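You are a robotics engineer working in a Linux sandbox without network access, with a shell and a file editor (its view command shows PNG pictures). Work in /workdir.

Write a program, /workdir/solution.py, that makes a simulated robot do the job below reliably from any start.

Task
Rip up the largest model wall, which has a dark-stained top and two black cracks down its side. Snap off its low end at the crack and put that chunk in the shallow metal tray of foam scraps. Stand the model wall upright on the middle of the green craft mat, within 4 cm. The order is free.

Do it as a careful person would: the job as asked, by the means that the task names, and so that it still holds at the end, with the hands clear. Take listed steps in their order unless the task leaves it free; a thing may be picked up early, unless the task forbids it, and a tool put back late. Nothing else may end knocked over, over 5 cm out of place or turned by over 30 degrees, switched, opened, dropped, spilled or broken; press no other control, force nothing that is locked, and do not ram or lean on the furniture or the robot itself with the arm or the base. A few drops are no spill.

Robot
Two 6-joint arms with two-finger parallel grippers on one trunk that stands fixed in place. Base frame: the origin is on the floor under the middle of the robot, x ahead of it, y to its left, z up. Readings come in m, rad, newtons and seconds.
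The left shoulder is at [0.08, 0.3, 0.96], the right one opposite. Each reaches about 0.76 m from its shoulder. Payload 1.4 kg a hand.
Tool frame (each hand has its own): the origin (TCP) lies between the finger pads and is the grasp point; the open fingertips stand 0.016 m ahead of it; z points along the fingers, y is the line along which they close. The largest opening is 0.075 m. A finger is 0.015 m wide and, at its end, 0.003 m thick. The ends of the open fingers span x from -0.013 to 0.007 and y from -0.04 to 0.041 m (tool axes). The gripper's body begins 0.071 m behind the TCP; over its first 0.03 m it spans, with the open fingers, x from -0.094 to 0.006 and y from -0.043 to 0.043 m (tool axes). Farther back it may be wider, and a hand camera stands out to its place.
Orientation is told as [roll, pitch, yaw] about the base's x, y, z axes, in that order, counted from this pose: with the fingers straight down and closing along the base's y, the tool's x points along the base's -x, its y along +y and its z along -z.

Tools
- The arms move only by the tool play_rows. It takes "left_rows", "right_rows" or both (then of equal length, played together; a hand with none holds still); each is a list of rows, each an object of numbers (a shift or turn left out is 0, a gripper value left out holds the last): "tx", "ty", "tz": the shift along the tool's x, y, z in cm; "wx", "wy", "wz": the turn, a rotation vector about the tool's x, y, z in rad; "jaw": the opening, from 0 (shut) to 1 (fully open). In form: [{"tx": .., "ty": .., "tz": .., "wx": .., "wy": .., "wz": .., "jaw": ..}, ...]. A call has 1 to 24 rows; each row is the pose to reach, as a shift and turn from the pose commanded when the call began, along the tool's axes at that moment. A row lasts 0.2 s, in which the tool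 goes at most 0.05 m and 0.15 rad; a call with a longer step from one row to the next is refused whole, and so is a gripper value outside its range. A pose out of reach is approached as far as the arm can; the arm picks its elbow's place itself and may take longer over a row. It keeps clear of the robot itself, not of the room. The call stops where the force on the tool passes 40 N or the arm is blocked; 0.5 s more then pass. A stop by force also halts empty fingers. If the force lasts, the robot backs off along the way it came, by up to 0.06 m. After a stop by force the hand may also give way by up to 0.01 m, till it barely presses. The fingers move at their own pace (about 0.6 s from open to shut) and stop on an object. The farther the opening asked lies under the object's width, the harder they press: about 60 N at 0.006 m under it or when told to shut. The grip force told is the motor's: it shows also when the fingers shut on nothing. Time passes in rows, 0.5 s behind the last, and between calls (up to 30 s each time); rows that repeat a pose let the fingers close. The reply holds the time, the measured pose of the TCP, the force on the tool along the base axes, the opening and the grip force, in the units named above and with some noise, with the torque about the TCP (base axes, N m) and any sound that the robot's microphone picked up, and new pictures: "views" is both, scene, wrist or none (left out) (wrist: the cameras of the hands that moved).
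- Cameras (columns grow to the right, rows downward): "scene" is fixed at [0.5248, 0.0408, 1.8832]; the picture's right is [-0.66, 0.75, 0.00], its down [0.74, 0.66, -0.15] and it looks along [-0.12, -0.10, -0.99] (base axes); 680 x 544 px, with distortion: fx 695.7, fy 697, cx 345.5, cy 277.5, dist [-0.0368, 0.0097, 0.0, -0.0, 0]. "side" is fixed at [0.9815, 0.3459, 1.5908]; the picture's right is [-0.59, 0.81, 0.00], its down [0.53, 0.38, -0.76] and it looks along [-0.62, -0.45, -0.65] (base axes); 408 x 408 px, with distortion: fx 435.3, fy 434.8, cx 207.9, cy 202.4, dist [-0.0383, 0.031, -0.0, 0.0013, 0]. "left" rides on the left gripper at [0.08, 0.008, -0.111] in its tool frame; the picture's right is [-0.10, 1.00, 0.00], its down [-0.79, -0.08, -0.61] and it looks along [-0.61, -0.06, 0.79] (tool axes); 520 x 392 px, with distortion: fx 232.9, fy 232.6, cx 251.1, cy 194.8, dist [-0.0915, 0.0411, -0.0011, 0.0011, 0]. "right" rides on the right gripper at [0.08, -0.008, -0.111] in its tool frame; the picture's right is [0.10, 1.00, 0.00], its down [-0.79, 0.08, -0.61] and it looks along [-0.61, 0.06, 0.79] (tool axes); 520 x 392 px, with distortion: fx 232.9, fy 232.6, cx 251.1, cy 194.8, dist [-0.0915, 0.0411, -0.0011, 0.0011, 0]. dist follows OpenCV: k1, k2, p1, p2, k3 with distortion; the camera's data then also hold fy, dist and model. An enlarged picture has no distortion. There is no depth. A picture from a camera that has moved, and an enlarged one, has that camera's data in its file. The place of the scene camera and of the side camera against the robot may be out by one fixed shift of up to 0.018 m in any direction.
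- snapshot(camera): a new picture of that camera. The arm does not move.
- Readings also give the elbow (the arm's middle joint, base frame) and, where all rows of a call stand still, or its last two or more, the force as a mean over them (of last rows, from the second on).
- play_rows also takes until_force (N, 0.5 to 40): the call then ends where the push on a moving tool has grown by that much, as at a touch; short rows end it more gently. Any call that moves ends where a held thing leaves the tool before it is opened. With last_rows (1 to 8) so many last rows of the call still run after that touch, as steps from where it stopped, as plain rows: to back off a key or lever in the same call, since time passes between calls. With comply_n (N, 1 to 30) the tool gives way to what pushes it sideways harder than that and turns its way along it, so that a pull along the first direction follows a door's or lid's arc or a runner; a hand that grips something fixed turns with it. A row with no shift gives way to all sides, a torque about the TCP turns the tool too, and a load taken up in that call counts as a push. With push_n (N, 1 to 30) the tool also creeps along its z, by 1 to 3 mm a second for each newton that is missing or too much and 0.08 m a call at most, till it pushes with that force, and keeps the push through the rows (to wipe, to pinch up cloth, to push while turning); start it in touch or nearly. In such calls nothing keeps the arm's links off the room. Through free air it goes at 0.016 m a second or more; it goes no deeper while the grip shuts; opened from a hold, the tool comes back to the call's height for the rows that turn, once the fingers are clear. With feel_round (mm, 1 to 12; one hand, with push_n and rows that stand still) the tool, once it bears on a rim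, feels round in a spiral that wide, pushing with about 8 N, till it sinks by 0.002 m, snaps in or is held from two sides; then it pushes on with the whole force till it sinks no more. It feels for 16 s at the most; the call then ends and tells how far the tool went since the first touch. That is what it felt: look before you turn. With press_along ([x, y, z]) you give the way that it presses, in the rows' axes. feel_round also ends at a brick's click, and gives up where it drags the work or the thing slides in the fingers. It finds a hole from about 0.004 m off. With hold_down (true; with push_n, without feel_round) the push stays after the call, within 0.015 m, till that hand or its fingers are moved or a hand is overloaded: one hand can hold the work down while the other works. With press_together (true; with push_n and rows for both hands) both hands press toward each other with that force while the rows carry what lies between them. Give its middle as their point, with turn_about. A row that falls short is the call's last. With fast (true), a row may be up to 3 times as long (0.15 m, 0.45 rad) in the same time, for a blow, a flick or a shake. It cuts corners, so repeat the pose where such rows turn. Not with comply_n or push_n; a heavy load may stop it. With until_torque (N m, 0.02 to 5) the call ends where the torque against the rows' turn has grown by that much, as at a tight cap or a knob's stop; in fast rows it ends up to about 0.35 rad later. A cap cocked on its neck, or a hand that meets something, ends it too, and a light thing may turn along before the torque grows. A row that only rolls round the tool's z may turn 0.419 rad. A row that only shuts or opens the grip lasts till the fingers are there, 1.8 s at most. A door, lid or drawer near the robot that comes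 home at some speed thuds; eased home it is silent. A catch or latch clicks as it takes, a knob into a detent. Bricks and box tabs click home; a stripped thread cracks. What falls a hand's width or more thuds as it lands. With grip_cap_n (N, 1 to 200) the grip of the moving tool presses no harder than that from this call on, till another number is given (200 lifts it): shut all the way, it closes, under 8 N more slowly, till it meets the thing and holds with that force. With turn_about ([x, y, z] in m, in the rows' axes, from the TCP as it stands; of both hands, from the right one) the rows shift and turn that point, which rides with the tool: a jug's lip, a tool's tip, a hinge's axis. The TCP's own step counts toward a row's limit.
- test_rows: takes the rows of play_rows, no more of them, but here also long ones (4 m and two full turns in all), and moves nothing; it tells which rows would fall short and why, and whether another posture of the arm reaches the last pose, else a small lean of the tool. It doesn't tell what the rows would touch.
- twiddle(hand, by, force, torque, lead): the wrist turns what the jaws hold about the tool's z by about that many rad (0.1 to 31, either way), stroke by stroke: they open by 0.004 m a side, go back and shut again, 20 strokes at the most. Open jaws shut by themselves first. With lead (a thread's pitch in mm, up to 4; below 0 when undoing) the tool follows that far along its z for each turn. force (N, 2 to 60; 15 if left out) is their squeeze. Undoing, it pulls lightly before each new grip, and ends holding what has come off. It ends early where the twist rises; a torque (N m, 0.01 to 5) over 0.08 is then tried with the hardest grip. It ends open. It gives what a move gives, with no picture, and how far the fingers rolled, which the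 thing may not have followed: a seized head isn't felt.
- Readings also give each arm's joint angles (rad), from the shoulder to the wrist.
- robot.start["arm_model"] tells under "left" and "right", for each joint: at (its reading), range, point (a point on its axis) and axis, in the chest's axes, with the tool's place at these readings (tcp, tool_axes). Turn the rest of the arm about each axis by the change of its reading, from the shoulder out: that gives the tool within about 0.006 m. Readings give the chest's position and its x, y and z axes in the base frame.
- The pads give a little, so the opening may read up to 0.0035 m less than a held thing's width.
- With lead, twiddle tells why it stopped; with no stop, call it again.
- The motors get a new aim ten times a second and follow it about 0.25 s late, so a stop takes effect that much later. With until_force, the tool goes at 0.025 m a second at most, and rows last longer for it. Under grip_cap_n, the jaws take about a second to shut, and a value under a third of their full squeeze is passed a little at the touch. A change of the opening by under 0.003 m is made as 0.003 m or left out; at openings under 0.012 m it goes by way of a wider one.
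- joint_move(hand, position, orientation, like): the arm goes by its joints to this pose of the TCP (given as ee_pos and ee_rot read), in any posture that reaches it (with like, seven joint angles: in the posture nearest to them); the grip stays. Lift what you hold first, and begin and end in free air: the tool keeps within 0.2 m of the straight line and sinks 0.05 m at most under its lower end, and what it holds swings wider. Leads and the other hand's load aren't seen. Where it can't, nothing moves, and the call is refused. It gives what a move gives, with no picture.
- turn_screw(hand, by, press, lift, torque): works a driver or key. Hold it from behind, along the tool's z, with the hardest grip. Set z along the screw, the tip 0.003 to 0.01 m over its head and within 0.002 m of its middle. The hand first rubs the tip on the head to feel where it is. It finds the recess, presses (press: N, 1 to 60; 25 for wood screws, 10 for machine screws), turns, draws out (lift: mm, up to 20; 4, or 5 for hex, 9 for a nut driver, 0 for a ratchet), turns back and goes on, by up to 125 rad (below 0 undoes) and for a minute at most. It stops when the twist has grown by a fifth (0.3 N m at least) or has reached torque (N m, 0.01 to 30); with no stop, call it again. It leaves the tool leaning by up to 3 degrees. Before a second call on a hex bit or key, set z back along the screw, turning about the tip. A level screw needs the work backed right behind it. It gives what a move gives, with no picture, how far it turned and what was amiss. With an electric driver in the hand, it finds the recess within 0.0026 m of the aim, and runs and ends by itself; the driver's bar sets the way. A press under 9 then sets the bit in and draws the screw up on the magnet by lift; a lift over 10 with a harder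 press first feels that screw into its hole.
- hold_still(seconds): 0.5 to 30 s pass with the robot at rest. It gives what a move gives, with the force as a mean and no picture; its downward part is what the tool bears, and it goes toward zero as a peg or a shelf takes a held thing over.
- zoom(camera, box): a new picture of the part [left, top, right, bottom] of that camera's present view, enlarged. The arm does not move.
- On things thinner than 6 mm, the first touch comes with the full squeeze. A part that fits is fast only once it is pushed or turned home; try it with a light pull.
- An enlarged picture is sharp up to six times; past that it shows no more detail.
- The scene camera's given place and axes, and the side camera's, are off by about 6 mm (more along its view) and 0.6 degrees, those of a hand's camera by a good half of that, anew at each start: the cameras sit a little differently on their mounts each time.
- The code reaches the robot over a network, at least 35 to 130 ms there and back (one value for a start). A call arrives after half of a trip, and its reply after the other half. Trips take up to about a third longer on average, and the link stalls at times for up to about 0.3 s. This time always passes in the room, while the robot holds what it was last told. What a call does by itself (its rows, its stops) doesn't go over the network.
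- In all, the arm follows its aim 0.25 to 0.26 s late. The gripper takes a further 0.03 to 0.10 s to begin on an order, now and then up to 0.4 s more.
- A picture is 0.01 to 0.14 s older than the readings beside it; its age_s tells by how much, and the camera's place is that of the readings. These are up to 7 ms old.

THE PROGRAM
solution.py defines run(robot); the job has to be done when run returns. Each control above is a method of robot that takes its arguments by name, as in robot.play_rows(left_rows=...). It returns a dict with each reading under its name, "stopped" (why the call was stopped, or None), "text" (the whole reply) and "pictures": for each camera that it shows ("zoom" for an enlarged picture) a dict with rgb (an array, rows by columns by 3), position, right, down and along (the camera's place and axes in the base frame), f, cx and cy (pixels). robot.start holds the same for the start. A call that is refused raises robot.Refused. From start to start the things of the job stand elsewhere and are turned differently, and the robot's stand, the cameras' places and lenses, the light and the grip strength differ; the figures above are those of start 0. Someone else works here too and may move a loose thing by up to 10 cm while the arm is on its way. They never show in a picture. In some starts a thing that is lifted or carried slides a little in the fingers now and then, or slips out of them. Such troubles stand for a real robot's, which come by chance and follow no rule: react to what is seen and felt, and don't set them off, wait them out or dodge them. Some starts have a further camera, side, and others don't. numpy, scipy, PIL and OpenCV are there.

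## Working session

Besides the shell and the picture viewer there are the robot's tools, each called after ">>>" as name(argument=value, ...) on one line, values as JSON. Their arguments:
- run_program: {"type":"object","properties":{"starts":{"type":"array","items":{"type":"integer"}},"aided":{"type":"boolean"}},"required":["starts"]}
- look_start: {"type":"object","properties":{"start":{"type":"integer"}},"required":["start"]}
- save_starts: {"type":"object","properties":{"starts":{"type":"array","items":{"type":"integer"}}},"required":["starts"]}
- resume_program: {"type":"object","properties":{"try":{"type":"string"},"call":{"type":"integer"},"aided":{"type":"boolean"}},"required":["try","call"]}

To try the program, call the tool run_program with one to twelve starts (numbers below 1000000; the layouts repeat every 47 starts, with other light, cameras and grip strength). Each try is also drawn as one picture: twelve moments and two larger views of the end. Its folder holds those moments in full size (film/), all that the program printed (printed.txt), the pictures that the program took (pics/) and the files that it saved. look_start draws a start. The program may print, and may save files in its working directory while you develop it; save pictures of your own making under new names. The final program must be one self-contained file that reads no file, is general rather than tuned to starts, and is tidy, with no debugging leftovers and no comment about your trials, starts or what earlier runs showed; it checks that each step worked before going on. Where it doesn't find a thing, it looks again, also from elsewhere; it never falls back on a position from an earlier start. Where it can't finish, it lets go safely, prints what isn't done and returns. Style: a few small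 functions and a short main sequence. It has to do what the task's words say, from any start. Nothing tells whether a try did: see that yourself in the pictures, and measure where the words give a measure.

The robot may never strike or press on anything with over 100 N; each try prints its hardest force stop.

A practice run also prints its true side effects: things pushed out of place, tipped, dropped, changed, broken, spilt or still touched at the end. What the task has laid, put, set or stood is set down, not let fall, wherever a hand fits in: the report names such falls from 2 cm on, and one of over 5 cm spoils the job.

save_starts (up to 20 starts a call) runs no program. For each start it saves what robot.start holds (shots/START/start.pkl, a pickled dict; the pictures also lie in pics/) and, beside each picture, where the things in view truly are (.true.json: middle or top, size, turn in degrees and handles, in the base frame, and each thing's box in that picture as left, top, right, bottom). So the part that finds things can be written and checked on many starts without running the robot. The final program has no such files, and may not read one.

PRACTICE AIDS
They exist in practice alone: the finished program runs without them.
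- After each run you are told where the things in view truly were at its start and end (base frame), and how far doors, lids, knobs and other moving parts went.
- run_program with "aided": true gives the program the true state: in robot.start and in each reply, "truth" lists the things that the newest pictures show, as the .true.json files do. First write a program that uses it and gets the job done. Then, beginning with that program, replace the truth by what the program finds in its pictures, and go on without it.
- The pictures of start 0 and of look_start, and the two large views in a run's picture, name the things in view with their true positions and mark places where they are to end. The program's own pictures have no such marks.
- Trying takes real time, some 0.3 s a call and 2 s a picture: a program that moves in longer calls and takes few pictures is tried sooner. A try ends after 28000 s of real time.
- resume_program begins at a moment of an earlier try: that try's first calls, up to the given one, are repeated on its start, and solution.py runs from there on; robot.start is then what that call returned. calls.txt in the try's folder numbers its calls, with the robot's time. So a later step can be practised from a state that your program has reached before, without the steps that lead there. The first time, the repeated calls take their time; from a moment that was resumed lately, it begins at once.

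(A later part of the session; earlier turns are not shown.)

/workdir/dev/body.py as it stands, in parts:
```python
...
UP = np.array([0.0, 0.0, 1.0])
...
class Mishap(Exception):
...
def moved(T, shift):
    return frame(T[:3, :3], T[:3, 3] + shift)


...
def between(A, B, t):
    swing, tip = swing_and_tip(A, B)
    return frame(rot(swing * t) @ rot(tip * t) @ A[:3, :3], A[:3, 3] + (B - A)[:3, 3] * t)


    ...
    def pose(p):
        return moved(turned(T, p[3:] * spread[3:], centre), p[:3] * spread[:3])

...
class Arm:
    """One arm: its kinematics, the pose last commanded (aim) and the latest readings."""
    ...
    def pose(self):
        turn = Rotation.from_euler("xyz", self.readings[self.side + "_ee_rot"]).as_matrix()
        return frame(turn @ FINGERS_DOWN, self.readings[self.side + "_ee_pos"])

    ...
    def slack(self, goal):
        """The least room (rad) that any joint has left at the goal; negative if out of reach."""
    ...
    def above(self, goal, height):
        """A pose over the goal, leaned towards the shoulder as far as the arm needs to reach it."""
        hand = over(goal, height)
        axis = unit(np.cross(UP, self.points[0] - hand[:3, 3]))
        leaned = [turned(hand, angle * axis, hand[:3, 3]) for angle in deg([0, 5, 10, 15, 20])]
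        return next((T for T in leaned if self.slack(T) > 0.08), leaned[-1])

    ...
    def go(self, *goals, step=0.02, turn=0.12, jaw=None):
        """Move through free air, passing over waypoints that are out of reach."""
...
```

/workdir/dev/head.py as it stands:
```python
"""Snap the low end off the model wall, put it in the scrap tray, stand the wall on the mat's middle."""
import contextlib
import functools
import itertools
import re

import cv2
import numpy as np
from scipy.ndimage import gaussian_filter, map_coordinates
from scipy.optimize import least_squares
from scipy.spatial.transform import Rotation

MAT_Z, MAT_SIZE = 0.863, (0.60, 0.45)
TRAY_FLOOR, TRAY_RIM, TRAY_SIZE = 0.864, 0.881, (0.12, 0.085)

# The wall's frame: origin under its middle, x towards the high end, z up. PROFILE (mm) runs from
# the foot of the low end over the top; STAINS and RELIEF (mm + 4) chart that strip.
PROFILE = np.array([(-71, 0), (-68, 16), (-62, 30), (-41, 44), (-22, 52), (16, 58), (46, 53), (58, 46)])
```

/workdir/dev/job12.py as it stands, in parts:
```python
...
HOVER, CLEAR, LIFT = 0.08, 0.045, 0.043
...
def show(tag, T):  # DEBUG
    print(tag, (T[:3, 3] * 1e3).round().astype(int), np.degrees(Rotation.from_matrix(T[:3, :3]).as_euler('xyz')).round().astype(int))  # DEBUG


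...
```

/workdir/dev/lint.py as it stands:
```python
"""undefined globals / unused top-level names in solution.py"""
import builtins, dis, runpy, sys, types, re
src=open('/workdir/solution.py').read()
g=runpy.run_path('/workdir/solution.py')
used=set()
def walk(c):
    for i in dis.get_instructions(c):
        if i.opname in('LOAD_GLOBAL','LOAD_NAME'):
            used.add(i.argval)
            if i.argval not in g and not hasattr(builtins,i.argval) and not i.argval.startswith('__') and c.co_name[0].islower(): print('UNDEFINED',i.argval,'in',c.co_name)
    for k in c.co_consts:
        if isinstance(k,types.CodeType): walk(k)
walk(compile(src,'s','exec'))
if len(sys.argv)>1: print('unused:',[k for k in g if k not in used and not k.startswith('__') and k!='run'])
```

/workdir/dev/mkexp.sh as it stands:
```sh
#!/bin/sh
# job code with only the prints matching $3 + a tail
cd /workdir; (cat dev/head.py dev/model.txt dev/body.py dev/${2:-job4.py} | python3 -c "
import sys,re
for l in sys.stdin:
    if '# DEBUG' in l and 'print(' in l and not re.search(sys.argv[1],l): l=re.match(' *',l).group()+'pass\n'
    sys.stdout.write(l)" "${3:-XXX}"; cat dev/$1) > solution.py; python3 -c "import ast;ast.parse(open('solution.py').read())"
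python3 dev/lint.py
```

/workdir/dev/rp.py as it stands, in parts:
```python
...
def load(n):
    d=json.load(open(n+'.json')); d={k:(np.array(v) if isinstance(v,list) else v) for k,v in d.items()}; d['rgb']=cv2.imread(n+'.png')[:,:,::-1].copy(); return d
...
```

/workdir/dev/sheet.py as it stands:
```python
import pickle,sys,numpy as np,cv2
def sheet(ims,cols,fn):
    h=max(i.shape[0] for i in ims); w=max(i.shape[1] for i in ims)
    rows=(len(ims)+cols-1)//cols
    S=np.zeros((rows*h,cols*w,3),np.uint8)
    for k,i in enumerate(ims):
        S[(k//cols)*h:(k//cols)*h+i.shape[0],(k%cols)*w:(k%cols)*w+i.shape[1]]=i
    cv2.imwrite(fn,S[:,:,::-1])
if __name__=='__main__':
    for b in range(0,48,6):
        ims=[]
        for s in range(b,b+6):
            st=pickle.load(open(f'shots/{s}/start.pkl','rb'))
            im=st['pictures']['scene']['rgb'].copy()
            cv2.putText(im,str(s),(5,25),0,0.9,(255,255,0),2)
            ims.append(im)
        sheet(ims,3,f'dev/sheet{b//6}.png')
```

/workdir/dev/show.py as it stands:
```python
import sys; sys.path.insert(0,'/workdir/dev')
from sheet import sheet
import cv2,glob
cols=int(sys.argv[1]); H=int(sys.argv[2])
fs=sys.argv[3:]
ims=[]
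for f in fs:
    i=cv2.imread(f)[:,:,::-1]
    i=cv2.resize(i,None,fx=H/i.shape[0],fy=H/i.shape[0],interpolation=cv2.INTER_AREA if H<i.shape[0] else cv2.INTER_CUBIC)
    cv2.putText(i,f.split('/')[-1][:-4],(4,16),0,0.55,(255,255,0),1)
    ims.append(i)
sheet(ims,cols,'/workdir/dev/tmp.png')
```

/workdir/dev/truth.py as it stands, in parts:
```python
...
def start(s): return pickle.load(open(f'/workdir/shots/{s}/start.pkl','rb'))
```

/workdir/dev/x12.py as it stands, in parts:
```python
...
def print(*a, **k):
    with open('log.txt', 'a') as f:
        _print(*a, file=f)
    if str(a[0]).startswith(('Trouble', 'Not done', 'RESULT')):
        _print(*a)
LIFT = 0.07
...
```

```bash
cd /workdir
for s in 144 116 132 139; do echo "--- $s"; cut -c1-150 runs/077_start$s/log.txt | grep -v "cal \|fallen"; done
```

```text
--- 144
mat 0.52 [ 555 -250  863] [ 0  0 98]
wall 1.00 [ 509 -143  864] [ 1 -1 -8]
plan left [180  55] -1.52 take lean 0 askew -0 put lean 7 heading 75
  left eye 0.85 [ 508 -170  889] [-1 -4 -6]
wall 1.00 [ 509 -143  863] [ 1 -1 -8]
  left eye 0.89 [ 513 -172  891] [-1 -4 -6]
  left eye 0.89 [ 524 -170  888] [-2 -4 -6]
   !! 30.6 ['left'] ['left hand out of reach, approached as far as the arm can: row 3 (row 3: the arm is stretched; short by 0.011 m and 0.017 rad)']
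   !! 31.6 ['left'] ['left hand out of reach, approached as far as the arm can: row 1 (row 1: the arm is stretched; short by 0.006 m and 0.017 rad)']
   !! 32.4 ['left'] ['left hand out of reach, approached as far as the arm can: row 1 (row 1: the arm is stretched; short by 0.008 m and 0.017 rad)']
   !! 33.1 ['left'] ['left hand out of reach, approached as far as the arm can: row 1 (row 1: the arm is stretched; short by 0.007 m and 0.017 rad)']
   !! 33.9 ['left'] ['left hand out of reach, approached as far as the arm can: row 1 (row 1: the arm is stretched; short by 0.006 m and 0.017 rad)']
   !! 34.6 ['left'] ['left hand out of reach, approached as far as the arm can: row 1 (row 1: the arm is stretched; short by 0.007 m and 0.017 rad)']
   !! 35.4 ['left'] ['left hand out of reach, approached as far as the arm can: row 1 (row 1: the arm is stretched; short by 0.006 m and 0.017 rad)']
   !! 36.2 ['left'] ['left hand out of reach, approached as far as the arm can: row 1 (row 1: the arm is stretched; short by 0.005 m and 0.017 rad)']
   !! 37.1 ['left'] ['left hand out of reach, approached as far as the arm can: row 1 (row 1: the arm is stretched; short by 0.01 m and 0.017 rad)']
   !! 37.9 ['left'] ['left hand out of reach, approached as far as the arm can: row 1 (row 1: the arm is stretched; short by 0.009 m and 0.017 rad)']
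   !! 38.7 ['left'] ['left hand out of reach, approached as far as the arm can: row 1 (row 1: the arm is stretched; short by 0.007 m and 0.0 rad)']
   !! 39.4 ['left'] ['left hand out of reach, approached as far as the arm can: row 1 (row 1: the arm is stretched; short by 0.007 m and 0.0 rad)']
   !! 40.2 ['left'] ['left hand out of reach, approached as far as the arm can: row 1 (row 1: the arm is stretched; short by 0.007 m and 0.0 rad)']
   !! 40.9 ['left'] ['left hand out of reach, approached as far as the arm can: row 1 (row 1: the arm is stretched; short by 0.006 m and 0.0 rad)']
   !! 41.7 ['left'] ['left hand out of reach, approached as far as the arm can: row 1 (row 1: the arm is stretched; short by 0.006 m and 0.0 rad)']
   !! 42.5 ['left'] ['left hand out of reach, approached as far as the arm can: row 1 (row 1: the arm is stretched; short by 0.007 m and 0.0 rad)']
   !! 43.2 ['left'] ['left hand out of reach, approached as far as the arm can: row 1 (row 1: the arm is stretched; short by 0.006 m and 0.0 rad)']
   gripped 0.036
   !! 48.5 ['left'] ['left hand out of reach, approached as far as the arm can: row 1 (row 1: the arm is stretched; short by 0.006 m and 0.0 rad)']
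   !! 49.3 ['left'] ['left hand out of reach, approached as far as the arm can: row 1 (row 1: the arm is stretched; short by 0.012 m and 0.017 rad)']
   !! 50.0 ['left'] ['left hand out of reach, approached as far as the arm can: row 1 (row 1: the arm is stretched; short by 0.01 m and 0.0 rad)']
   !! 50.8 ['left'] ['left hand out of reach, approached as far as the arm can: row 1 (row 1: the arm is stretched; short by 0.008 m and 0.0 rad)']
   !! 51.6 ['left'] ['left hand out of reach, approached as far as the arm can: row 1 (row 1: the arm is stretched; short by 0.011 m and 0.0 rad)']
   !! 52.3 ['left'] ['left hand out of reach, approached as far as the arm can: row 1 (row 1: the arm is stretched; short by 0.008 m and 0.0 rad)']
   !! 53.1 ['left'] ['left hand out of reach, approached as far as the arm can: row 1 (row 1: the arm is stretched; short by 0.012 m and 0.0 rad)']
   !! 53.8 ['left'] ['left hand out of reach, approached as far as the arm can: row 1 (row 1: the arm is stretched; short by 0.008 m and 0.0 rad)']
   !! 54.6 ['left'] ['left hand out of reach, approached as far as the arm can: row 1 (row 1: the arm is stretched; short by 0.011 m and 0.0 rad)']
   !! 55.4 ['left'] ['left hand out of reach, approached as far as the arm can: row 1 (row 1: the arm is stretched; short by 0.007 m and 0.0 rad)']
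   !! 56.1 ['left'] ['left hand out of reach, approached as far as the arm can: row 1 (row 1: the arm is stretched; short by 0.008 m and 0.017 rad)']
   !! 56.9 ['left'] ['left hand out of reach, approached as far as the arm can: row 1 (row 1: the arm is stretched; short by 0.008 m and 0.017 rad)']
   !! 57.8 ['left'] ['left hand out of reach, approached as far as the arm can: row 2 (row 2: the arm is stretched; short by 0.015 m and 0.07 rad)']
   !! 58.8 ['left'] ['left hand out of reach, approached as far as the arm can: row 2 (row 2: the arm is stretched; short by 0.013 m and 0.07 rad)']
   !! 60.2 ['left'] ['left hand out of reach, approached as far as the arm can: row 4 (row 4: the arm is stretched; short by 0.006 m and 0.035 rad)']
   !! 61.1 ['left'] ['left hand out of reach, approached as far as the arm can: row 2 (row 2: the arm is stretched; short by 0.005 m and 0.035 rad)']
   !! 63.5 ['left'] ['left hand out of reach, approached as far as the arm can: row 9 (row 9: the arm is stretched; short by 0.004 m and 0.087 rad)']
   !! 64.5 ['left'] ['left hand out of reach, approached as far as the arm can: row 2 (row 2: the arm is stretched; short by 0.003 m and 0.052 rad)']
   !! 65.4 ['left'] ['left hand out of reach, approached as far as the arm can: row 2 (row 2: the arm is stretched; short by 0.005 m and 0.105 rad)']
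   !! 66.2 ['left'] ['left hand out of reach, approached as far as the arm can: row 1 (row 1: the arm is stretched; short by 0.003 m and 0.035 rad)']
   !! 66.9 ['left'] ['left hand out of reach, approached as far as the arm can: row 1 (row 1: the arm is stretched; short by 0.003 m and 0.035 rad)']
   !! 67.7 ['left'] ['left hand out of reach, approached as far as the arm can: row 1 (row 1: the arm is stretched; short by 0.004 m and 0.07 rad)']
   !! 68.5 ['left'] ['left hand out of reach, approached as far as the arm can: row 1 (row 1: the arm is stretched; short by 0.003 m and 0.052 rad)']
   !! 69.2 ['left'] ['left hand out of reach, approached as far as the arm can: row 1 (row 1: the arm is stretched; short by 0.006 m and 0.052 rad)']
   !! 70.0 ['left'] ['left hand out of reach, approached as far as the arm can: row 1 (row 1: the arm is stretched; short by 0.006 m and 0.07 rad)']
   !! 70.7 ['left'] ['left hand out of reach, approached as far as the arm can: row 1 (row 1: the arm is stretched; short by 0.005 m and 0.07 rad)']
   !! 71.5 ['left'] ['left hand out of reach, approached as far as the arm can: row 1 (row 1: the arm is stretched; short by 0.005 m and 0.07 rad)']
   !! 72.3 ['left'] ['left hand out of reach, approached as far as the arm can: row 1 (row 1: the arm is stretched; short by 0.005 m and 0.07 rad)']
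   !! 73.0 ['left'] ['left hand out of reach, approached as far as the arm can: row 1 (row 1: the arm is stretched; short by 0.005 m and 0.07 rad)']
   !! 73.9 ['left'] ['left hand out of reach, approached as far as the arm can: row 1 (row 1: the arm is stretched; short by 0.007 m and 0.105 rad)']
   !! 74.9 ['left'] ['left hand out of reach, approached as far as the arm can: row 1 (row 1: the arm is stretched; short by 0.007 m and 0.087 rad)']
   !! 75.7 ['left'] ['left hand out of reach, approached as far as the arm can: row 1 (row 1: the arm is stretched; short by 0.007 m and 0.087 rad)']
   !! 76.4 ['left'] ['left hand out of reach, approached as far as the arm can: row 1 (row 1: the arm is stretched; short by 0.007 m and 0.087 rad)']
   !! 77.3 ['left'] ['left hand out of reach, approached as far as the arm can: row 1 (row 1: the arm is stretched; short by 0.007 m and 0.087 rad)']
   !! 78.0 ['left'] ['left hand out of reach, approached as far as the arm can: row 1 (row 1: the arm is stretched; short by 0.007 m and 0.087 rad)']
   !! 78.8 ['left'] ['left hand out of reach, approached as far as the arm can: row 1 (row 1: the arm is stretched; short by 0.007 m and 0.087 rad)']
   !! 79.5 ['left'] ['left hand out of reach, approached as far as the arm can: row 1 (row 1: the arm is stretched; short by 0.008 m and 0.07 rad)']
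   !! 80.3 ['left'] ['left hand out of reach, approached as far as the arm can: row 1 (row 1: the arm is stretched; short by 0.007 m and 0.07 rad)']
   !! 81.0 ['left'] ['left hand out of reach, approached as far as the arm can: row 1 (row 1: the arm is stretched; short by 0.008 m and 0.07 rad)']
   !! 84.7 ['left'] ['left hand out of reach, approached as far as the arm can: row 1 (row 1: joint 3 at its end (1 is at the shoulder); short by 0.00
   !! 86.9 ['left'] ['left hand out of reach, approached as far as the arm can: row 1 (row 1: joint 3 at its end (1 is at the shoulder); short by 0.00
   !! 89.2 ['left'] ['left hand out of reach, approached as far as the arm can: row 1 (row 1: joint 3 at its end (1 is at the shoulder); short by 0.00
   !! 91.5 ['left'] ['left hand out of reach, approached as far as the arm can: row 1 (row 1: joint 3 at its end (1 is at the shoulder); short by 0.00
   sink [-4 -5 -5  0 -3 -3  0 -6 -4  0 -5 -9  0 -1] lag 4 5.6 8.9 92.3
RESULT hang 24
   !! 94.1 ['left'] ['left hand out of reach, approached as far as the arm can: row 1 (row 1: joint 3 at its end (1 is at the shoulder); short by 0.01
   !! 96.5 ['left'] ['left hand out of reach, approached as far as the arm can: row 1 (row 1: joint 3 at its end (1 is at the shoulder); short by 0.01
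   !! 97.3 ['left'] ['left hand out of reach, approached as far as the arm can: row 1 (row 1: joint 3 at its end (1 is at the shoulder); short by 0.01
   !! 98.0 ['left'] ['left hand out of reach, approached as far as the arm can: row 1 (row 1: joint 3 at its end (1 is at the shoulder); short by 0.03
   !! 98.8 ['left'] ['left hand out of reach, approached as far as the arm can: row 1 (row 1: joint 3 at its end (1 is at the shoulder); short by 0.02
   !! 99.6 ['left'] ['left hand out of reach, approached as far as the arm can: row 1 (row 1: joint 3 at its end (1 is at the shoulder); short by 0.02
   !! 100.3 ['left'] ['left hand out of reach, approached as far as the arm can: row 1 (row 1: joint 3 at its end (1 is at the shoulder); short by 0.0
   !! 101.1 ['left'] ['left hand out of reach, approached as far as the arm can: row 1 (row 1: joint 3 at its end (1 is at the shoulder); short by 0.0
   !! 101.8 ['left'] ['left hand out of reach, approached as far as the arm can: row 1 (row 1: joint 3 at its end (1 is at the shoulder); short by 0.0
   !! 102.7 ['left'] ['left hand out of reach, approached as far as the arm can: row 1 (row 1: joint 3 at its end (1 is at the shoulder); short by 0.0
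   !! 103.5 ['left'] ['left hand out of reach, approached as far as the arm can: row 1 (row 1: joint 3 at its end (1 is at the shoulder); short by 0.0
   !! 104.2 ['left'] ['left hand out of reach, approached as far as the arm can: row 1 (row 1: joint 3 at its end (1 is at the shoulder); short by 0.0
   !! 105.0 ['left'] ['left hand out of reach, approached as far as the arm can: row 1 (row 1: joint 3 at its end (1 is at the shoulder); short by 0.0
   !! 105.8 ['left'] ['left hand out of reach, approached as far as the arm can: row 1 (row 1: joint 3 at its end (1 is at the shoulder); short by 0.0
   !! 106.6 ['left'] ['left hand out of reach, approached as far as the arm can: row 1 (row 1: joint 3 at its end (1 is at the shoulder); short by 0.0
   !! 107.3 ['left'] ['left hand out of reach, approached as far as the arm can: row 1 (row 1: joint 3 at its end (1 is at the shoulder); short by 0.0
   !! 108.1 ['left'] ['left hand out of reach, approached as far as the arm can: row 1 (row 1: joint 3 at its end (1 is at the shoulder); short by 0.0
   !! 108.8 ['left'] ['left hand out of reach, approached as far as the arm can: row 1 (row 1: joint 3 at its end (1 is at the shoulder); short by 0.0
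   !! 109.6 ['left'] ['left hand out of reach, approached as far as the arm can: row 1 (row 1: joint 3 at its end (1 is at the shoulder); short by 0.0
   !! 110.3 ['left'] ['left hand out of reach, approached as far as the arm can: row 1 (row 1: joint 3 at its end (1 is at the shoulder); short by 0.0
wall 0.00 [654 165 863] [   1    0 -127]
wall 1.00 [ 435 -204  863] [  0   0 -89]
plan right [ 0 30] -0.01 take lean -0 askew 0 put lean 0 heading 180
  right eye 0.92 [ 461 -200  863] [  4   0 -88]
   !! 130.6 ['left'] ['left hand out of reach, approached as far as the arm can: row 1 (row 1: joint 3 at its end (1 is at the shoulder); short by 0.0
   !! 131.3 ['left'] ['left hand out of reach, approached as far as the arm can: row 1 (row 1: joint 3 at its end (1 is at the shoulder); short by 0.0
   !! 132.1 ['left'] ['left hand out of reach, approached as far as the arm can: row 1 (row 1: joint 3 at its end (1 is at the shoulder); short by 0.0
   !! 132.9 ['left'] ['left hand out of reach, approached as far as the arm can: row 1 (row 1: joint 3 at its end (1 is at the shoulder); short by 0.0
   !! 133.6 ['left'] ['left hand out of reach, approached as far as the arm can: row 1 (row 1: joint 3 at its end (1 is at the shoulder); short by 0.0
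   !! 134.4 ['left'] ['left hand out of reach, approached as far as the arm can: row 1 (row 1: joint 3 at its end (1 is at the shoulder); short by 0.0
   !! 135.1 ['left'] ['left hand out of reach, approached as far as the arm can: row 1 (row 1: joint 3 at its end (1 is at the shoulder); short by 0.0
   !! 136.0 ['left'] ['left hand out of reach, approached as far as the arm can: row 1 (row 1: joint 3 at its end (1 is at the shoulder); short by 0.0
   !! 136.8 ['left'] ['left hand out of reach, approached as far as the arm can: row 1 (row 1: joint 3 at its end (1 is at the shoulder); short by 0.0
   !! 137.5 ['left'] ['left hand out of reach, approached as far as the arm can: row 1 (row 1: joint 3 at its end (1 is at the shoulder); short by 0.0
   !! 138.3 ['left'] ['left hand out of reach, approached as far as the arm can: row 1 (row 1: joint 3 at its end (1 is at the shoulder); short by 0.0
   !! 139.0 ['left'] ['left hand out of reach, approached as far as the arm can: row 1 (row 1: joint 3 at its end (1 is at the shoulder); short by 0.0
   !! 139.8 ['left'] ['left hand out of reach, approached as far as the arm can: row 1 (row 1: joint 3 at its end (1 is at the shoulder); short by 0.0
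   !! 140.6 ['left'] ['left hand out of reach, approached as far as the arm can: row 1 (row 1: joint 3 at its end (1 is at the shoulder); short by 0.0
   !! 141.3 ['left'] ['left hand out of reach, approached as far as the arm can: row 1 (row 1: joint 3 at its end (1 is at the shoulder); short by 0.0
   !! 142.1 ['left'] ['left hand out of reach, approached as far as the arm can: row 1 (row 1: joint 3 at its end (1 is at the shoulder); short by 0.0
< truncated lines 112-136 >
...; short by 0.0
   !! 166.0 ['left'] ['left hand out of reach, approached as far as the arm can: row 1 (row 1: joint 3 at its end (1 is at the shoulder); short by 0.0
   !! 166.8 ['left'] ['left hand out of reach, approached as far as the arm can: row 1 (row 1: joint 3 at its end (1 is at the shoulder); short by 0.0
   !! 167.5 ['left'] ['left hand out of reach, approached as far as the arm can: row 1 (row 1: joint 3 at its end (1 is at the shoulder); short by 0.0
   !! 168.3 ['left'] ['left hand out of reach, approached as far as the arm can: row 1 (row 1: joint 3 at its end (1 is at the shoulder); short by 0.0
   !! 169.1 ['left'] ['left hand out of reach, approached as far as the arm can: row 1 (row 1: joint 3 at its end (1 is at the shoulder); short by 0.0
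   !! 169.8 ['left'] ['left hand out of reach, approached as far as the arm can: row 1 (row 1: joint 3 at its end (1 is at the shoulder); short by 0.0
   !! 170.6 ['left'] ['left hand out of reach, approached as far as the arm can: row 1 (row 1: joint 3 at its end (1 is at the shoulder); short by 0.0
wall 1.00 [ 443 -206  863] [  0   1 -88]
plan right [ 0 30] -0.01 take lean 0 askew 0 put lean 0 heading 265
  right eye 0.92 [ 455 -204  862] [  2   0 -88]
  right eye 0.89 [ 455 -201  860] [  4   1 -88]
   gripped 0.0364
   sink [-3 -5 -7 -3 -5 -4 -4 -4 -3 -4 -6 -5 -4 -5 -2  0] lag 12 6.3 8.7 203.8
RESULT hang -3
   !! 211.8 ['left'] ['left hand out of reach, approached as far as the arm can: row 1 (row 1: joint 3 at its end (1 is at the shoulder); short by 0.0
   !! 212.6 ['left'] ['left hand out of reach, approached as far as the arm can: row 1 (row 1: joint 3 at its end (1 is at the shoulder); short by 0.0
   !! 213.6 ['left'] ['left hand out of reach, approached as far as the arm can: row 1 (row 1: joint 3 at its end (1 is at the shoulder); short by 0.0
   !! 214.5 ['left'] ['left hand out of reach, approached as far as the arm can: row 1 (row 1: joint 3 at its end (1 is at the shoulder); short by 0.0
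   !! 215.2 ['left'] ['left hand out of reach, approached as far as the arm can: row 1 (row 1: joint 3 at its end (1 is at the shoulder); short by 0.0
   !! 216.0 ['left'] ['left hand out of reach, approached as far as the arm can: row 1 (row 1: joint 3 at its end (1 is at the shoulder); short by 0.0
   !! 216.7 ['left'] ['left hand out of reach, approached as far as the arm can: row 1 (row 1: joint 3 at its end (1 is at the shoulder); short by 0.0
   !! 217.5 ['left'] ['left hand out of reach, approached as far as the arm can: row 1 (row 1: joint 3 at its end (1 is at the shoulder); short by 0.0
   !! 218.3 ['left'] ['left hand out of reach, approached as far as the arm can: row 1 (row 1: joint 3 at its end (1 is at the shoulder); short by 0.0
   !! 219.0 ['left'] ['left hand out of reach, approached as far as the arm can: row 1 (row 1: joint 3 at its end (1 is at the shoulder); short by 0.0
   !! 219.8 ['left'] ['left hand out of reach, approached as far as the arm can: row 1 (row 1: joint 3 at its end (1 is at the shoulder); short by 0.0
   !! 220.5 ['left'] ['left hand out of reach, approached as far as the arm can: row 1 (row 1: joint 3, 4 at its end (1 is at the shoulder); short by 
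wall 1.00 [ 451 -199  863] [  0   1 -95]
plan right [ 0 30] -0.01 take lean -0 askew 0 put lean 0 heading 180
  right eye 0.91 [ 465 -197  862] [  4   0 -95]
  right eye 0.89 [ 464 -194  862] [  4   1 -95]
   gripped 0.0364
   !! 245.8 ['right'] ['stopped in row 24 (right hand): the held thing left the tool; the commanded pose is now the measured one']
Trouble stopped in row 24 (right hand): the held thing left the tool; the commanded pose is now the measured one
   !! 249.4 ['left'] ['left hand out of reach, approached as far as the arm can: row 1 (row 1: joint 3, 4 at its end (1 is at the shoulder); short by 
   !! 250.2 ['left'] ['left hand out of reach, approached as far as the arm can: row 1 (row 1: joint 3, 4 at its end (1 is at the shoulder); short by 
   !! 251.0 ['left'] ['left hand out of reach, approached as far as the arm can: row 1 (row 1: joint 3, 4 at its end (1 is at the shoulder); short by 
   !! 251.7 ['left'] ['left hand out of reach, approached as far as the arm can: row 1 (row 1: joint 3, 4 at its end (1 is at the shoulder); short by 
   !! 252.5 ['left'] ['left hand out of reach, approached as far as the arm can: row 1 (row 1: joint 3, 4 at its end (1 is at the shoulder); short by 
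   !! 253.2 ['left'] ['left hand out of reach, approached as far as the arm can: row 1 (row 1: joint 3, 4 at its end (1 is at the shoulder); short by 
   !! 254.0 ['left'] ['left hand out of reach, approached as far as the arm can: row 1 (row 1: joint 3, 4 at its end (1 is at the shoulder); short by 
   !! 254.8 ['left'] ['left hand out of reach, approached as far as the arm can: row 1 (row 1: joint 3, 4 at its end (1 is at the shoulder); short by 
   !! 255.5 ['left'] ['left hand out of reach, approached as far as the arm can: row 1 (row 1: joint 3, 4 at its end (1 is at the shoulder); short by 
   !! 256.3 ['left'] ['left hand out of reach, approached as far as the arm can: row 1 (row 1: joint 3, 4 at its end (1 is at the shoulder); short by 
   !! 257.0 ['left'] ['left hand out of reach, approached as far as the arm can: row 1 (row 1: joint 3, 4 at its end (1 is at the shoulder); short by 
   !! 257.8 ['left'] ['left hand out of reach, approached as far as the arm can: row 1 (row 1: joint 3, 4 at its end (1 is at the shoulder); short by 
   !! 262.7 ['left'] ['left hand out of reach, approached as far as the arm can: row 1 (row 1: joint 3, 4 at its end (1 is at the shoulder); short by 
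   !! 263.5 ['left'] ['left hand out of reach, approached as far as the arm can: row 1 (row 1: joint 3, 4 at its end (1 is at the shoulder); short by 
   !! 264.2 ['left'] ['left hand out of reach, approached as far as the arm can: row 1 (row 1: joint 3, 4 at its end (1 is at the shoulder); short by 
   !! 265.0 ['left'] ['left hand out of reach, approached as far as the arm can: row 1 (row 1: joint 3, 4 at its end (1 is at the shoulder); short by 
   !! 265.8 ['left'] ['left hand out of reach, approached as far as the arm can: row 1 (row 1: joint 3, 4 at its end (1 is at the shoulder); short by 
   !! 266.5 ['left'] ['left hand out of reach, approached as far as the arm can: row 1 (row 1: joint 3, 4 at its end (1 is at the shoulder); short by 
   !! 267.3 ['left'] ['left hand out of reach, approached as far as the arm can: row 1 (row 1: joint 3, 4 at its end (1 is at the shoulder); short by 
   !! 268.0 ['left'] ['left hand out of reach, approached as far as the arm can: row 1 (row 1: joint 3, 4 at its end (1 is at the shoulder); short by 
   !! 268.8 ['left'] ['left hand out of reach, approached as far as the arm can: row 1 (row 1: joint 3, 4 at its end (1 is at the shoulder); short by 
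   !! 269.6 ['left'] ['left hand out of reach, approached as far as the arm can: row 1 (row 1: joint 3, 4 at its end (1 is at the shoulder); short by 
   !! 270.3 ['left'] ['left hand out of reach, approached as far as the arm can: row 1 (row 1: joint 3, 4 at its end (1 is at the shoulder); short by 
   !! 271.1 ['left'] ['left hand out of reach, approached as far as the arm can: row 1 (row 1: joint 3, 4 at its end (1 is at the shoulder); short by 
wall 1.00 [ 542 -242  863] [  0   1 180]
plan right [ 0 30] -0.01 take lean 0 askew 0 put lean 0 heading 265
  right eye 0.85 [ 550 -239  869] [  1   3 180]
  right eye 0.84 [ 549 -241  869] [  1   2 179]
   gripped 0.036
   sink [-8 -6 -5 -4 -6 -5 -5 -5 -4 -5 -4 -5 -5 -5 -4 -3 -1  0] lag 14 7.9 9.0 308.9
RESULT hang -11
   !! 316.7 ['left'] ['left hand out of reach, approached as far as the arm can: row 1 (row 1: joint 3, 4 at its end (1 is at the shoulder); short by 
   !! 317.5 ['left'] ['left hand out of reach, approached as far as the arm can: row 1 (row 1: joint 3, 4 at its end (1 is at the shoulder); short by 
   !! 318.2 ['left'] ['left hand out of reach, approached as far as the arm can: row 1 (row 1: joint 3, 4 at its end (1 is at the shoulder); short by 
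   !! 319.0 ['left'] ['left hand out of reach, approached as far as the arm can: row 1 (row 1: joint 3, 4 at its end (1 is at the shoulder); short by 
   !! 319.8 ['left'] ['left hand out of reach, approached as far as the arm can: row 1 (row 1: joint 3, 4 at its end (1 is at the shoulder); short by 
   !! 320.5 ['left'] ['left hand out of reach, approached as far as the arm can: row 1 (row 1: joint 3, 4 at its end (1 is at the shoulder); short by 
   !! 321.3 ['left'] ['left hand out of reach, approached as far as the arm can: row 1 (row 1: joint 3, 4 at its end (1 is at the shoulder); short by 
   !! 322.1 ['left'] ['left hand out of reach, approached as far as the arm can: row 1 (row 1: joint 3, 4 at its end (1 is at the shoulder); short by 
   !! 322.9 ['left'] ['left hand out of reach, approached as far as the arm can: row 1 (row 1: joint 3, 4 at its end (1 is at the shoulder); short by 
   !! 323.6 ['left'] ['left hand out of reach, approached as far as the arm can: row 1 (row 1: joint 3, 4 at its end (1 is at the shoulder); short by 
   !! 324.4 ['left'] ['left hand out of reach, approached as far as the arm can: row 1 (row 1: joint 3, 4 at its end (1 is at the shoulder); short by 
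   !! 325.2 ['left'] ['left hand out of reach, approached as far as the arm can: row 1 (row 1: joint 3, 4 at its end (1 is at the shoulder); short by 
wall 1.00 [ 445 -198  863] [  0   1 -95]
plan right [ 0 30] -0.01 take lean -0 askew 0 put lean 0 heading 180
  right eye 0.92 [ 459 -197  863] [  3   0 -95]
  right eye 0.89 [ 457 -195  862] [  4   1 -95]
   gripped 0.036
   sink [-8 -5 -5 -7 -4 -4 -6 -4 -4 -3 -5 -5 -2 -2] lag 9 5.0 9.3 363.3
RESULT hang 4
--- 116
mat 0.51 [ 650 -255  863] [ 0  0 96]
wall 1.00 [ 515 -148  863] [ 1  0 72]
plan right [180  30] -2.08 take lean -0 askew -0 put lean 14 heading 87
  right eye 0.91 [ 521 -151  856] [ 0  2 71]
  right eye 0.90 [ 521 -149  856] [ 0  2 71]
   gripped 0.0362
   !! 31.4 ['right'] ['stopped in row 6 (right hand): the held thing left the tool; the commanded pose is now the measured one']
Trouble stopped in row 6 (right hand): the held thing left the tool; the commanded pose is now the measured one
wall 1.00 [ 515 -140  863] [ 0  0 70]
plan right [180  55] -4.48 take lean 0 askew -0 put lean 0 heading 140
  right eye 0.90 [ 521 -141  851] [ 0  3 69]
  right eye 0.90 [ 522 -138  851] [ 0  3 69]
   gripped 0.0362
   sink [-5 -8 -2 -5 -4 -1  0] lag 16 5.5 9.4 77.3
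RESULT hang 40
wall 1.00 [ 661 -258  862] [  0   1 -38]
plan right [180  55] -2.73 take lean -0 askew -0 put lean 0 heading 125
  right eye 0.77 [ 671 -266  860] [ -1  -2 -40]
  right eye 0.71 [ 669 -264  861] [ -3  -1 -40]
   gripped 0.0365
   !! 103.2 ['right'] ['stopped in row 7 (right hand): the held thing left the tool; the commanded pose is now the measured one']
Trouble stopped in row 7 (right hand): the held thing left the tool; the commanded pose is now the measured one
wall 1.00 [ 663 -270  863] [  0   1 -39]
plan right [180  55] -4.79 take lean -0 askew -0 put lean 7 heading 120
  right eye 0.76 [ 672 -278  859] [ -1  -1 -40]
  right eye 0.72 [ 669 -275  861] [ -3   0 -41]
   gripped 0.0371
   sink [-9 -3 -5 -4 -4 -5 -5 -3 -4 -4 -2 -1  0 -1] lag 5 3.5 9.3 147.2
RESULT hang 13
wall 1.00 [ 660 -259  862] [  0   0 -50]
plan right [180  55] -3.43 take lean 0 askew -10 put lean 0 heading 125
  right eye 0.70 [ 668 -265  861] [ -2  -1 -52]
  right eye 0.80 [ 669 -265  861] [ -2  -2 -52]
   gripped 0.0368
   sink [ 0 -4 -6 -4 -3 -5 -5 -3 -2 -5 -2 -4 -5 -3 -3 -2 -2  0] lag 15 5.3 11.1 196.0
RESULT hang -1
wall 1.00 [ 548 -202  862] [ -2   0 -54]
plan right [180  55] -4.48 take lean 0 askew 0 put lean 0 heading 140
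  right eye 0.73 [ 561 -214  866] [ -4  -4 -54]
  right eye 0.75 [ 560 -214  867] [ -5  -5 -55]
   gripped 0.0374
   sink [-6 -8 -6 -4 -3 -3 -3 -4 -3 -5 -2 -2] lag 10 1.3 9.1 244.5
RESULT hang 13
--- 132
mat 0.55 [ 645 -210  863] [ 0  0 98]
wall 1.00 [ 634 -135  863] [ 0  0 19]
plan right [180  45] -2.73 take lean -0 askew 0 put lean 0 heading 125
  right eye 0.94 [ 649 -134  851] [-2  1 21]
  right eye 0.94 [ 655 -132  854] [-2  1 21]
   gripped 0.0365
   !! 27.8 ['right'] ['stopped in row 7 (right hand): the held thing left the tool; the commanded pose is now the measured one']
Trouble stopped in row 7 (right hand): the held thing left the tool; the commanded pose is now the measured one
wall 1.00 [ 643 -129  863] [ 0  0 20]
plan right [180  55] -4.65 take lean 0 askew 0 put lean 0 heading 150
  right eye 0.94 [ 667 -126  851] [-2  1 20]
  right eye 0.94 [ 667 -126  852] [-2  1 20]
   gripped 0.0363
   sink [ 0 -1 -7 -4 -5 -5 -4 -5 -4 -4 -3 -3 -4 -2 -1] lag 11 1.4 10.6 70.4
RESULT hang 8
wall 1.00 [ 652 -208  863] [  0   0 -29]
plan right [180  55] -2.74 take lean -0 askew -0 put lean 0 heading 125
  right eye 0.72 [ 666 -213  859] [ -5   0 -30]
  right eye 0.80 [ 667 -213  859] [ -5  -1 -30]
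   gripped 0.0363
   sink [-5 -7 -6 -4 -4 -6 -5 -3 -6 -3 -4 -5 -1 -1] lag 8 3.1 10.7 109.3
RESULT hang 3
wall 1.00 [ 533 -164  863] [  0   0 -56]
plan right [180  45] -4.64 take lean -0 askew -0 put lean 0 heading 210
  right eye 0.88 [ 549 -171  861] [ -4  -2 -54]
  right eye 0.87 [ 548 -169  862] [ -5  -2 -55]
   gripped 0.0367
   sink [-9 -4 -4 -4 -4 -4 -6 -3 -5 -3 -5 -5 -4 -4 -2 -3 -2  0] lag 16 4.1 9.6 161.3
RESULT hang -9
wall 1.00 [ 612 -185  863] [ 1  0 31]
--- 139
mat 0.52 [ 610 -145  863] [ 0  0 94]
wall 1.00 [461  19 863] [   0    1 -167]
plan right [ 0 30] -0.01 take lean 0 askew 0 put lean 0 heading 265
  right eye 0.83 [468  28 873] [  -3    5 -168]
  right eye 0.85 [462  26 872] [  -2    6 -168]
   gripped 0.0365
   sink [-12  -7  -5  -5  -4  -5  -5  -5  -4  -5  -2  -2  -1  -1] lag 6 5.7 8.7 43.9
RESULT hang 1
wall 1.00 [499 -91 863] [  0   1 -94]
plan right [ 0 45] -0.02 take lean -0 askew 0 put lean 0 heading 180
  right eye 0.69 [ 499 -101  870] [  2  -1 -93]
Trouble the wall is not where it was
wall 1.00 [499 -91 863] [  0   1 -94]
plan right [ 0 30] -0.02 take lean 0 askew 0 put lean 0 heading 265
  right eye 0.93 [504 -89 865] [  4   1 -95]
  right eye 0.88 [500 -88 865] [  3   1 -95]
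   gripped 0.0362
   sink [-8 -4 -8 -4 -5 -5 -3 -6 -5 -6 -5 -5 -3  0  0 -1] lag 8 7.4 8.2 104.0
RESULT hang -7
wall 1.00 [500 -90 863] [  0   1 -94]
plan right [ 0 45] -0.02 take lean -0 askew 0 put lean 0 heading 180
  right eye 0.69 [499 -93 866] [  1   0 -93]
Trouble the wall is not where it was
wall 1.00 [500 -90 863] [  0   1 -94]
plan right [ 0 30] -0.01 take lean 0 askew 0 put lean 0 heading 265
  right eye 0.91 [503 -89 864] [  3   1 -95]
  right eye 0.88 [501 -88 865] [  4   1 -95]
   gripped 0.0362
   sink [-8 -9 -5 -5 -6 -4 -6 -4 -5 -6 -4 -5 -2 -1 -1 -1] lag 8 6.2 8.2 161.7
RESULT hang -7
wall 1.00 [500 -90 863] [  0   1 -94]
plan right [ 0 45] -0.02 take lean -0 askew 0 put lean 0 heading 180
  right eye 0.69 [500 -97 868] [  1  -1 -93]
Trouble the wall is not where it was
```

```bash
cd /workdir && ls runs/077_start116/pics | grep right.png | tr '\n' ' '; ls runs/077_start132/pics | grep right.png | tr '\n' ' '; ls runs/077_start132/film runs/077_start116/film runs/077_start144/film | tr '\n' ' '
a=$(ls runs/077_start116/pics/*right.png); b=$(ls runs/077_start132/pics/*right.png)
python3 dev/show.py 4 300 $(echo "$a" | sed -n '6p') $(echo "$a" | tail -2) runs/077_start116/film/11* $(echo "$b" | tail -2) runs/077_start132/film/1[01]* runs/077_start144/film/0[2346]*
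```

```text
000_right.png 010_right.png 012_right.png 029_right.png 031_right.png 044_right.png 061_right.png 063_right.png 080_right.png 082_right.png 092_right.png 115_right.png 118_right.png 128_right.png 155_right.png 157_right.png 167_right.png 000_right.png 010_right.png 012_right.png 029_right.png 031_right.png 043_right.png 068_right.png 070_right.png 080_right.png 104_right.png 106_right.png 117_right.png runs/077_start116/film: 00_0s.png 01_8s.png 02_35s.png 03_56s.png 04_72s.png 05_83s.png 06_107s.png 07_129s.png 08_155s.png 09_174s.png 10_217s.png 11_250s.png  runs/077_start132/film: 00_0s.png 01_8s.png 02_20s.png 03_34s.png 04_53s.png 05_69s.png 06_76s.png 07_97s.png 08_116s.png 09_139s.png 10_154s.png 11_167s.png  runs/077_start144/film: 00_0s.png 01_14s.png 02_38s.png 03_60s.png 04_82s.png 05_104s.png 06_137s.png 07_168s.png 08_202s.png 09_246s.png 10_319s.png 11_368s.png 
```

View /workdir/dev/tmp.png

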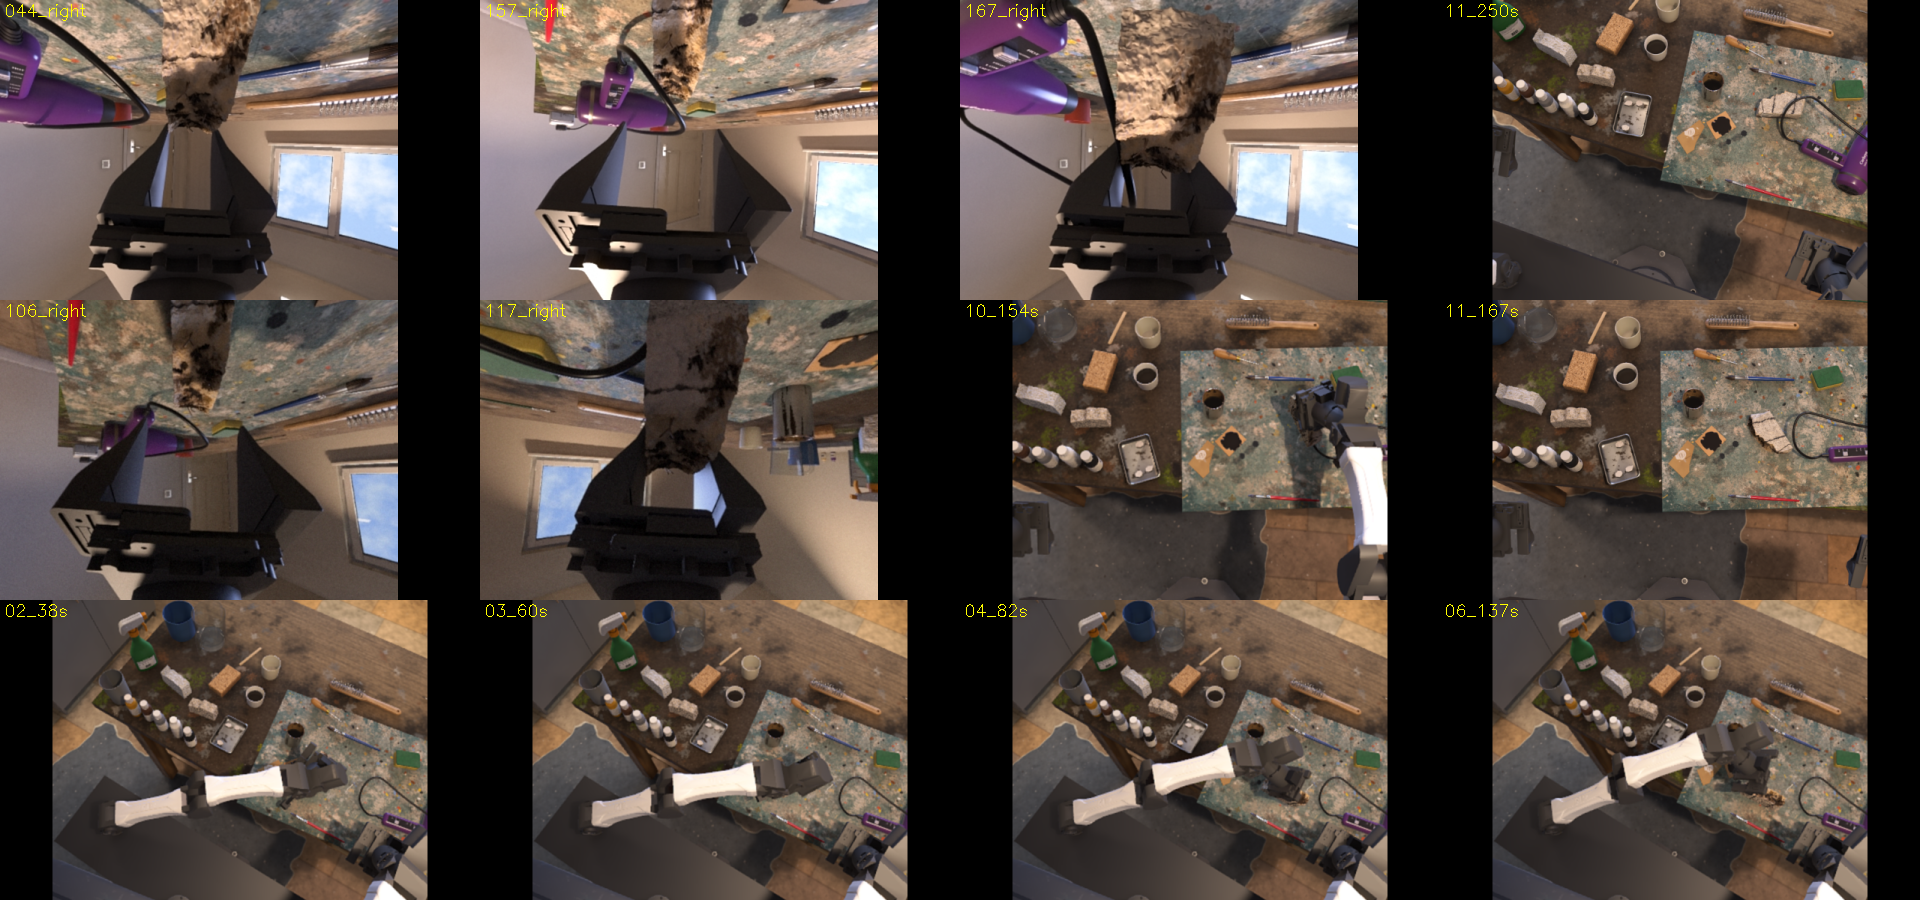

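```bash
cd /workdir && grep -c "out of reach" runs/07[045]*/log.txt | grep -v ":0" | tr '\n' ' '; echo; tail -28 runs/077_start132/calls.txt | tr '\n' ';'; cat > dev/x13.py <<'E'


def run(robot):
    print(sorted(k for k in robot.start if 'pictures' != k))
    r = dict(robot.start)
    for k in ('right_ee_pos', 'right_ee_rot', 'right_gripper_width', 'right_force', 'right_joint angles'): print(k, r[k])
    robot.snapshot(camera='right'); robot.snapshot(camera='scene')
E
sh dev/mkexp.sh x13.py job12.py
```

```text
runs/074_start137/log.txt:1 runs/075_start142/log.txt:1 
91 138.9 s play_rows;92 140.2 s play_rows;93 145.5 s play_rows;94 146.3 s play_rows;95 147.3 s play_rows;96 147.3 s snapshot;97 148.1 s play_rows;98 148.9 s play_rows;99 149.7 s play_rows;100 150.5 s play_rows;101 151.3 s play_rows;102 152.0 s play_rows;103 152.8 s play_rows;104 153.6 s play_rows;105 154.3 s play_rows;106 155.1 s play_rows;107 155.9 s play_rows;108 156.6 s play_rows;109 157.4 s play_rows;110 158.2 s play_rows;111 158.9 s play_rows;112 159.7 s play_rows;113 160.6 s play_rows;114 161.3 s play_rows;115 162.3 s play_rows;116 164.1 s play_rows;117 166.7 s play_rows;118 166.7 s snapshot;
```

```bash
cd /workdir && cat > dev/x13.py <<'E'


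def run(robot):
    import pickle
    st = pickle.load(open('/workdir/shots/0/start.pkl', 'rb'))
    r = dict(st, loose=False); r.update({k: v for k, v in robot.start.items() if k != 'pictures'})
    arm = Arm(robot, 'right', r)
    def note(tag):
        show(tag, arm.pose); print('   ', arm.opening, r['right_force'], '%.2f' % arm.slack(arm.pose))
        robot.snapshot(camera='right')
    note('before')
    arm.aim = moved(arm.pose, -0.016 * UP)
    robot.play_rows(right_rows=[{'jaw': 0.9}], grip_cap_n=200) and r.update(robot.hold_still(seconds=0.5))
    note('opened')
    rise = 0.99 - arm.pose[2, 3]
    goals = arm.above(arm.aim, CLEAR), arm.above(arm.aim, rise)
    for g in goals: show('goal %.2f' % arm.slack(g), g)
    for t in (0.33, 0.66, 1):
        a = arm.aim if t == 0.33 else a
        arm.go(between(a, goals[0], t)); note('up')
    arm.go(goals[1]); note('up2')
E
sh dev/mkexp.sh x13.py job12.py tag
```

```text
(no output)
```

>>> resume_program(try="077_start132", call=114)

```text
start 132: the program ran to its end; ended at 167 s after 12 calls; force stops 0; side effects: wall tipped; picture: runs/078_start132/film.png
truly, at the start (base frame, m): cracked wall end middle [0.591, -0.152, 0.88], turned 19.0 degrees; scrap tray middle [0.523, 0.19, 0.871], turned 22.0 degrees; model wall middle [0.652, -0.13, 0.895], turned 19.0 degrees; middle of the craft mat top [0.662, -0.204, 0.863], turned 90.0 degrees; red paint brush middle [0.459, -0.182, 0.867], turned 91.0 degrees; black paint bottle middle [0.5, 0.3, 0.909], turned 65.0 degrees; dryer heat switch middle [0.581, -0.374, 0.902], slid to 0.01 (shut 0.0, open 0.02); lid middle [0.5, 0.3, 0.953], turned 65.0 degrees; white paint bottle middle [0.508, 0.358, 0.909], turned 77.0 degrees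; foam offcut middle [0.486, 0.186, 0.869], turned -68.0 degrees; lid middle [0.508, 0.358, 0.953], turned 77.0 degrees; grey paint bottle middle [0.5, 0.416, 0.909], turned 89.0 degrees; dryer speed switch middle [0.587, -0.426, 0.91], slid to 0.0 (shut 0.0, open 0.02); lid middle [0.5, 0.416, 0.953], turned 89.0 degrees; foam offcut middle [0.502, 0.16, 0.869], turned -68.0 degrees; umber paint bottle middle [0.508, 0.474, 0.909], turned 101.0 degrees
truly, at the end (base frame, m): cracked wall end middle [0.585, -0.227, 0.881], turned 34.0 degrees; scrap tray middle [0.523, 0.19, 0.871], turned 22.0 degrees; model wall middle [0.63, -0.179, 0.881], turned 34.0 degrees; middle of the craft mat top [0.662, -0.204, 0.863], turned 90.0 degrees; craft mat middle [0.662, -0.204, 0.861], turned 90.0 degrees; dryer heat switch middle [0.581, -0.374, 0.902], slid to 0.01 (shut 0.0, open 0.02); dryer speed switch middle [0.587, -0.426, 0.91], slid to 0.0 (shut 0.0, open 0.02); blue mop brush middle [0.786, -0.16, 0.868], turned 94.0 degrees; red paint brush middle [0.459, -0.182, 0.867], turned 91.0 degrees; lid middle [0.5, 0.3, 0.953], turned 65.0 degrees; lid middle [0.508, 0.358, 0.953], turned 77.0 degrees; lid middle [0.5, 0.416, 0.953], turned 89.0 degrees; sponge middle [0.8, -0.34, 0.876]; square palette middle [0.598, -0.038, 0.864], turned 90.0 degrees; black paint bottle middle [0.5, 0.3, 0.909], turned 65.0 degrees; white paint bottle middle [0.508, 0.358, 0.909], turned 77.0 degrees
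truly, parts that move: dryer heat switch slides from 0 (shut) to 20 (open) mm: 10 at the start, 10 to 10 on the way, 10 at the end; dryer speed switch slides from 0 (shut) to 20 (open) mm: 0 at the start, 0 to 0 on the way, 0 at the end
before [ 675 -212  896] [-179   47 -149]
    0.0367 [5.9, 1.0, 4.4] 0.62
opened [ 674 -212  894] [-179   47 -149]
    0.0676 [5.3, 1.0, 2.3] 0.62
goal 0.70 [ 658 -222  925] [-179   47 -149]
goal 0.68 [ 638 -232  976] [-179   47 -149]
up [ 666 -216  890] [ 179   45 -150]
    0.0676 [4.6, 1.2, -2.1] 0.64
up [ 662 -219  910] [ 180   46 -150]
    0.0676 [8.5, 1.4, 0.0] 0.64
up [ 656 -223  922] [ 180   45 -150]
    0.0676 [0.3, 0.1, -1.8] 0.64
up2 [ 637 -234  972] [ 180   45 -151]
    0.0676 [-6.4, 0.9, -3.4] 0.61
```

```bash
cd /workdir && python3 dev/show.py 3 392 $(ls runs/078_start132/pics/*right.png | tail -6)
```

```text
(no output)
```

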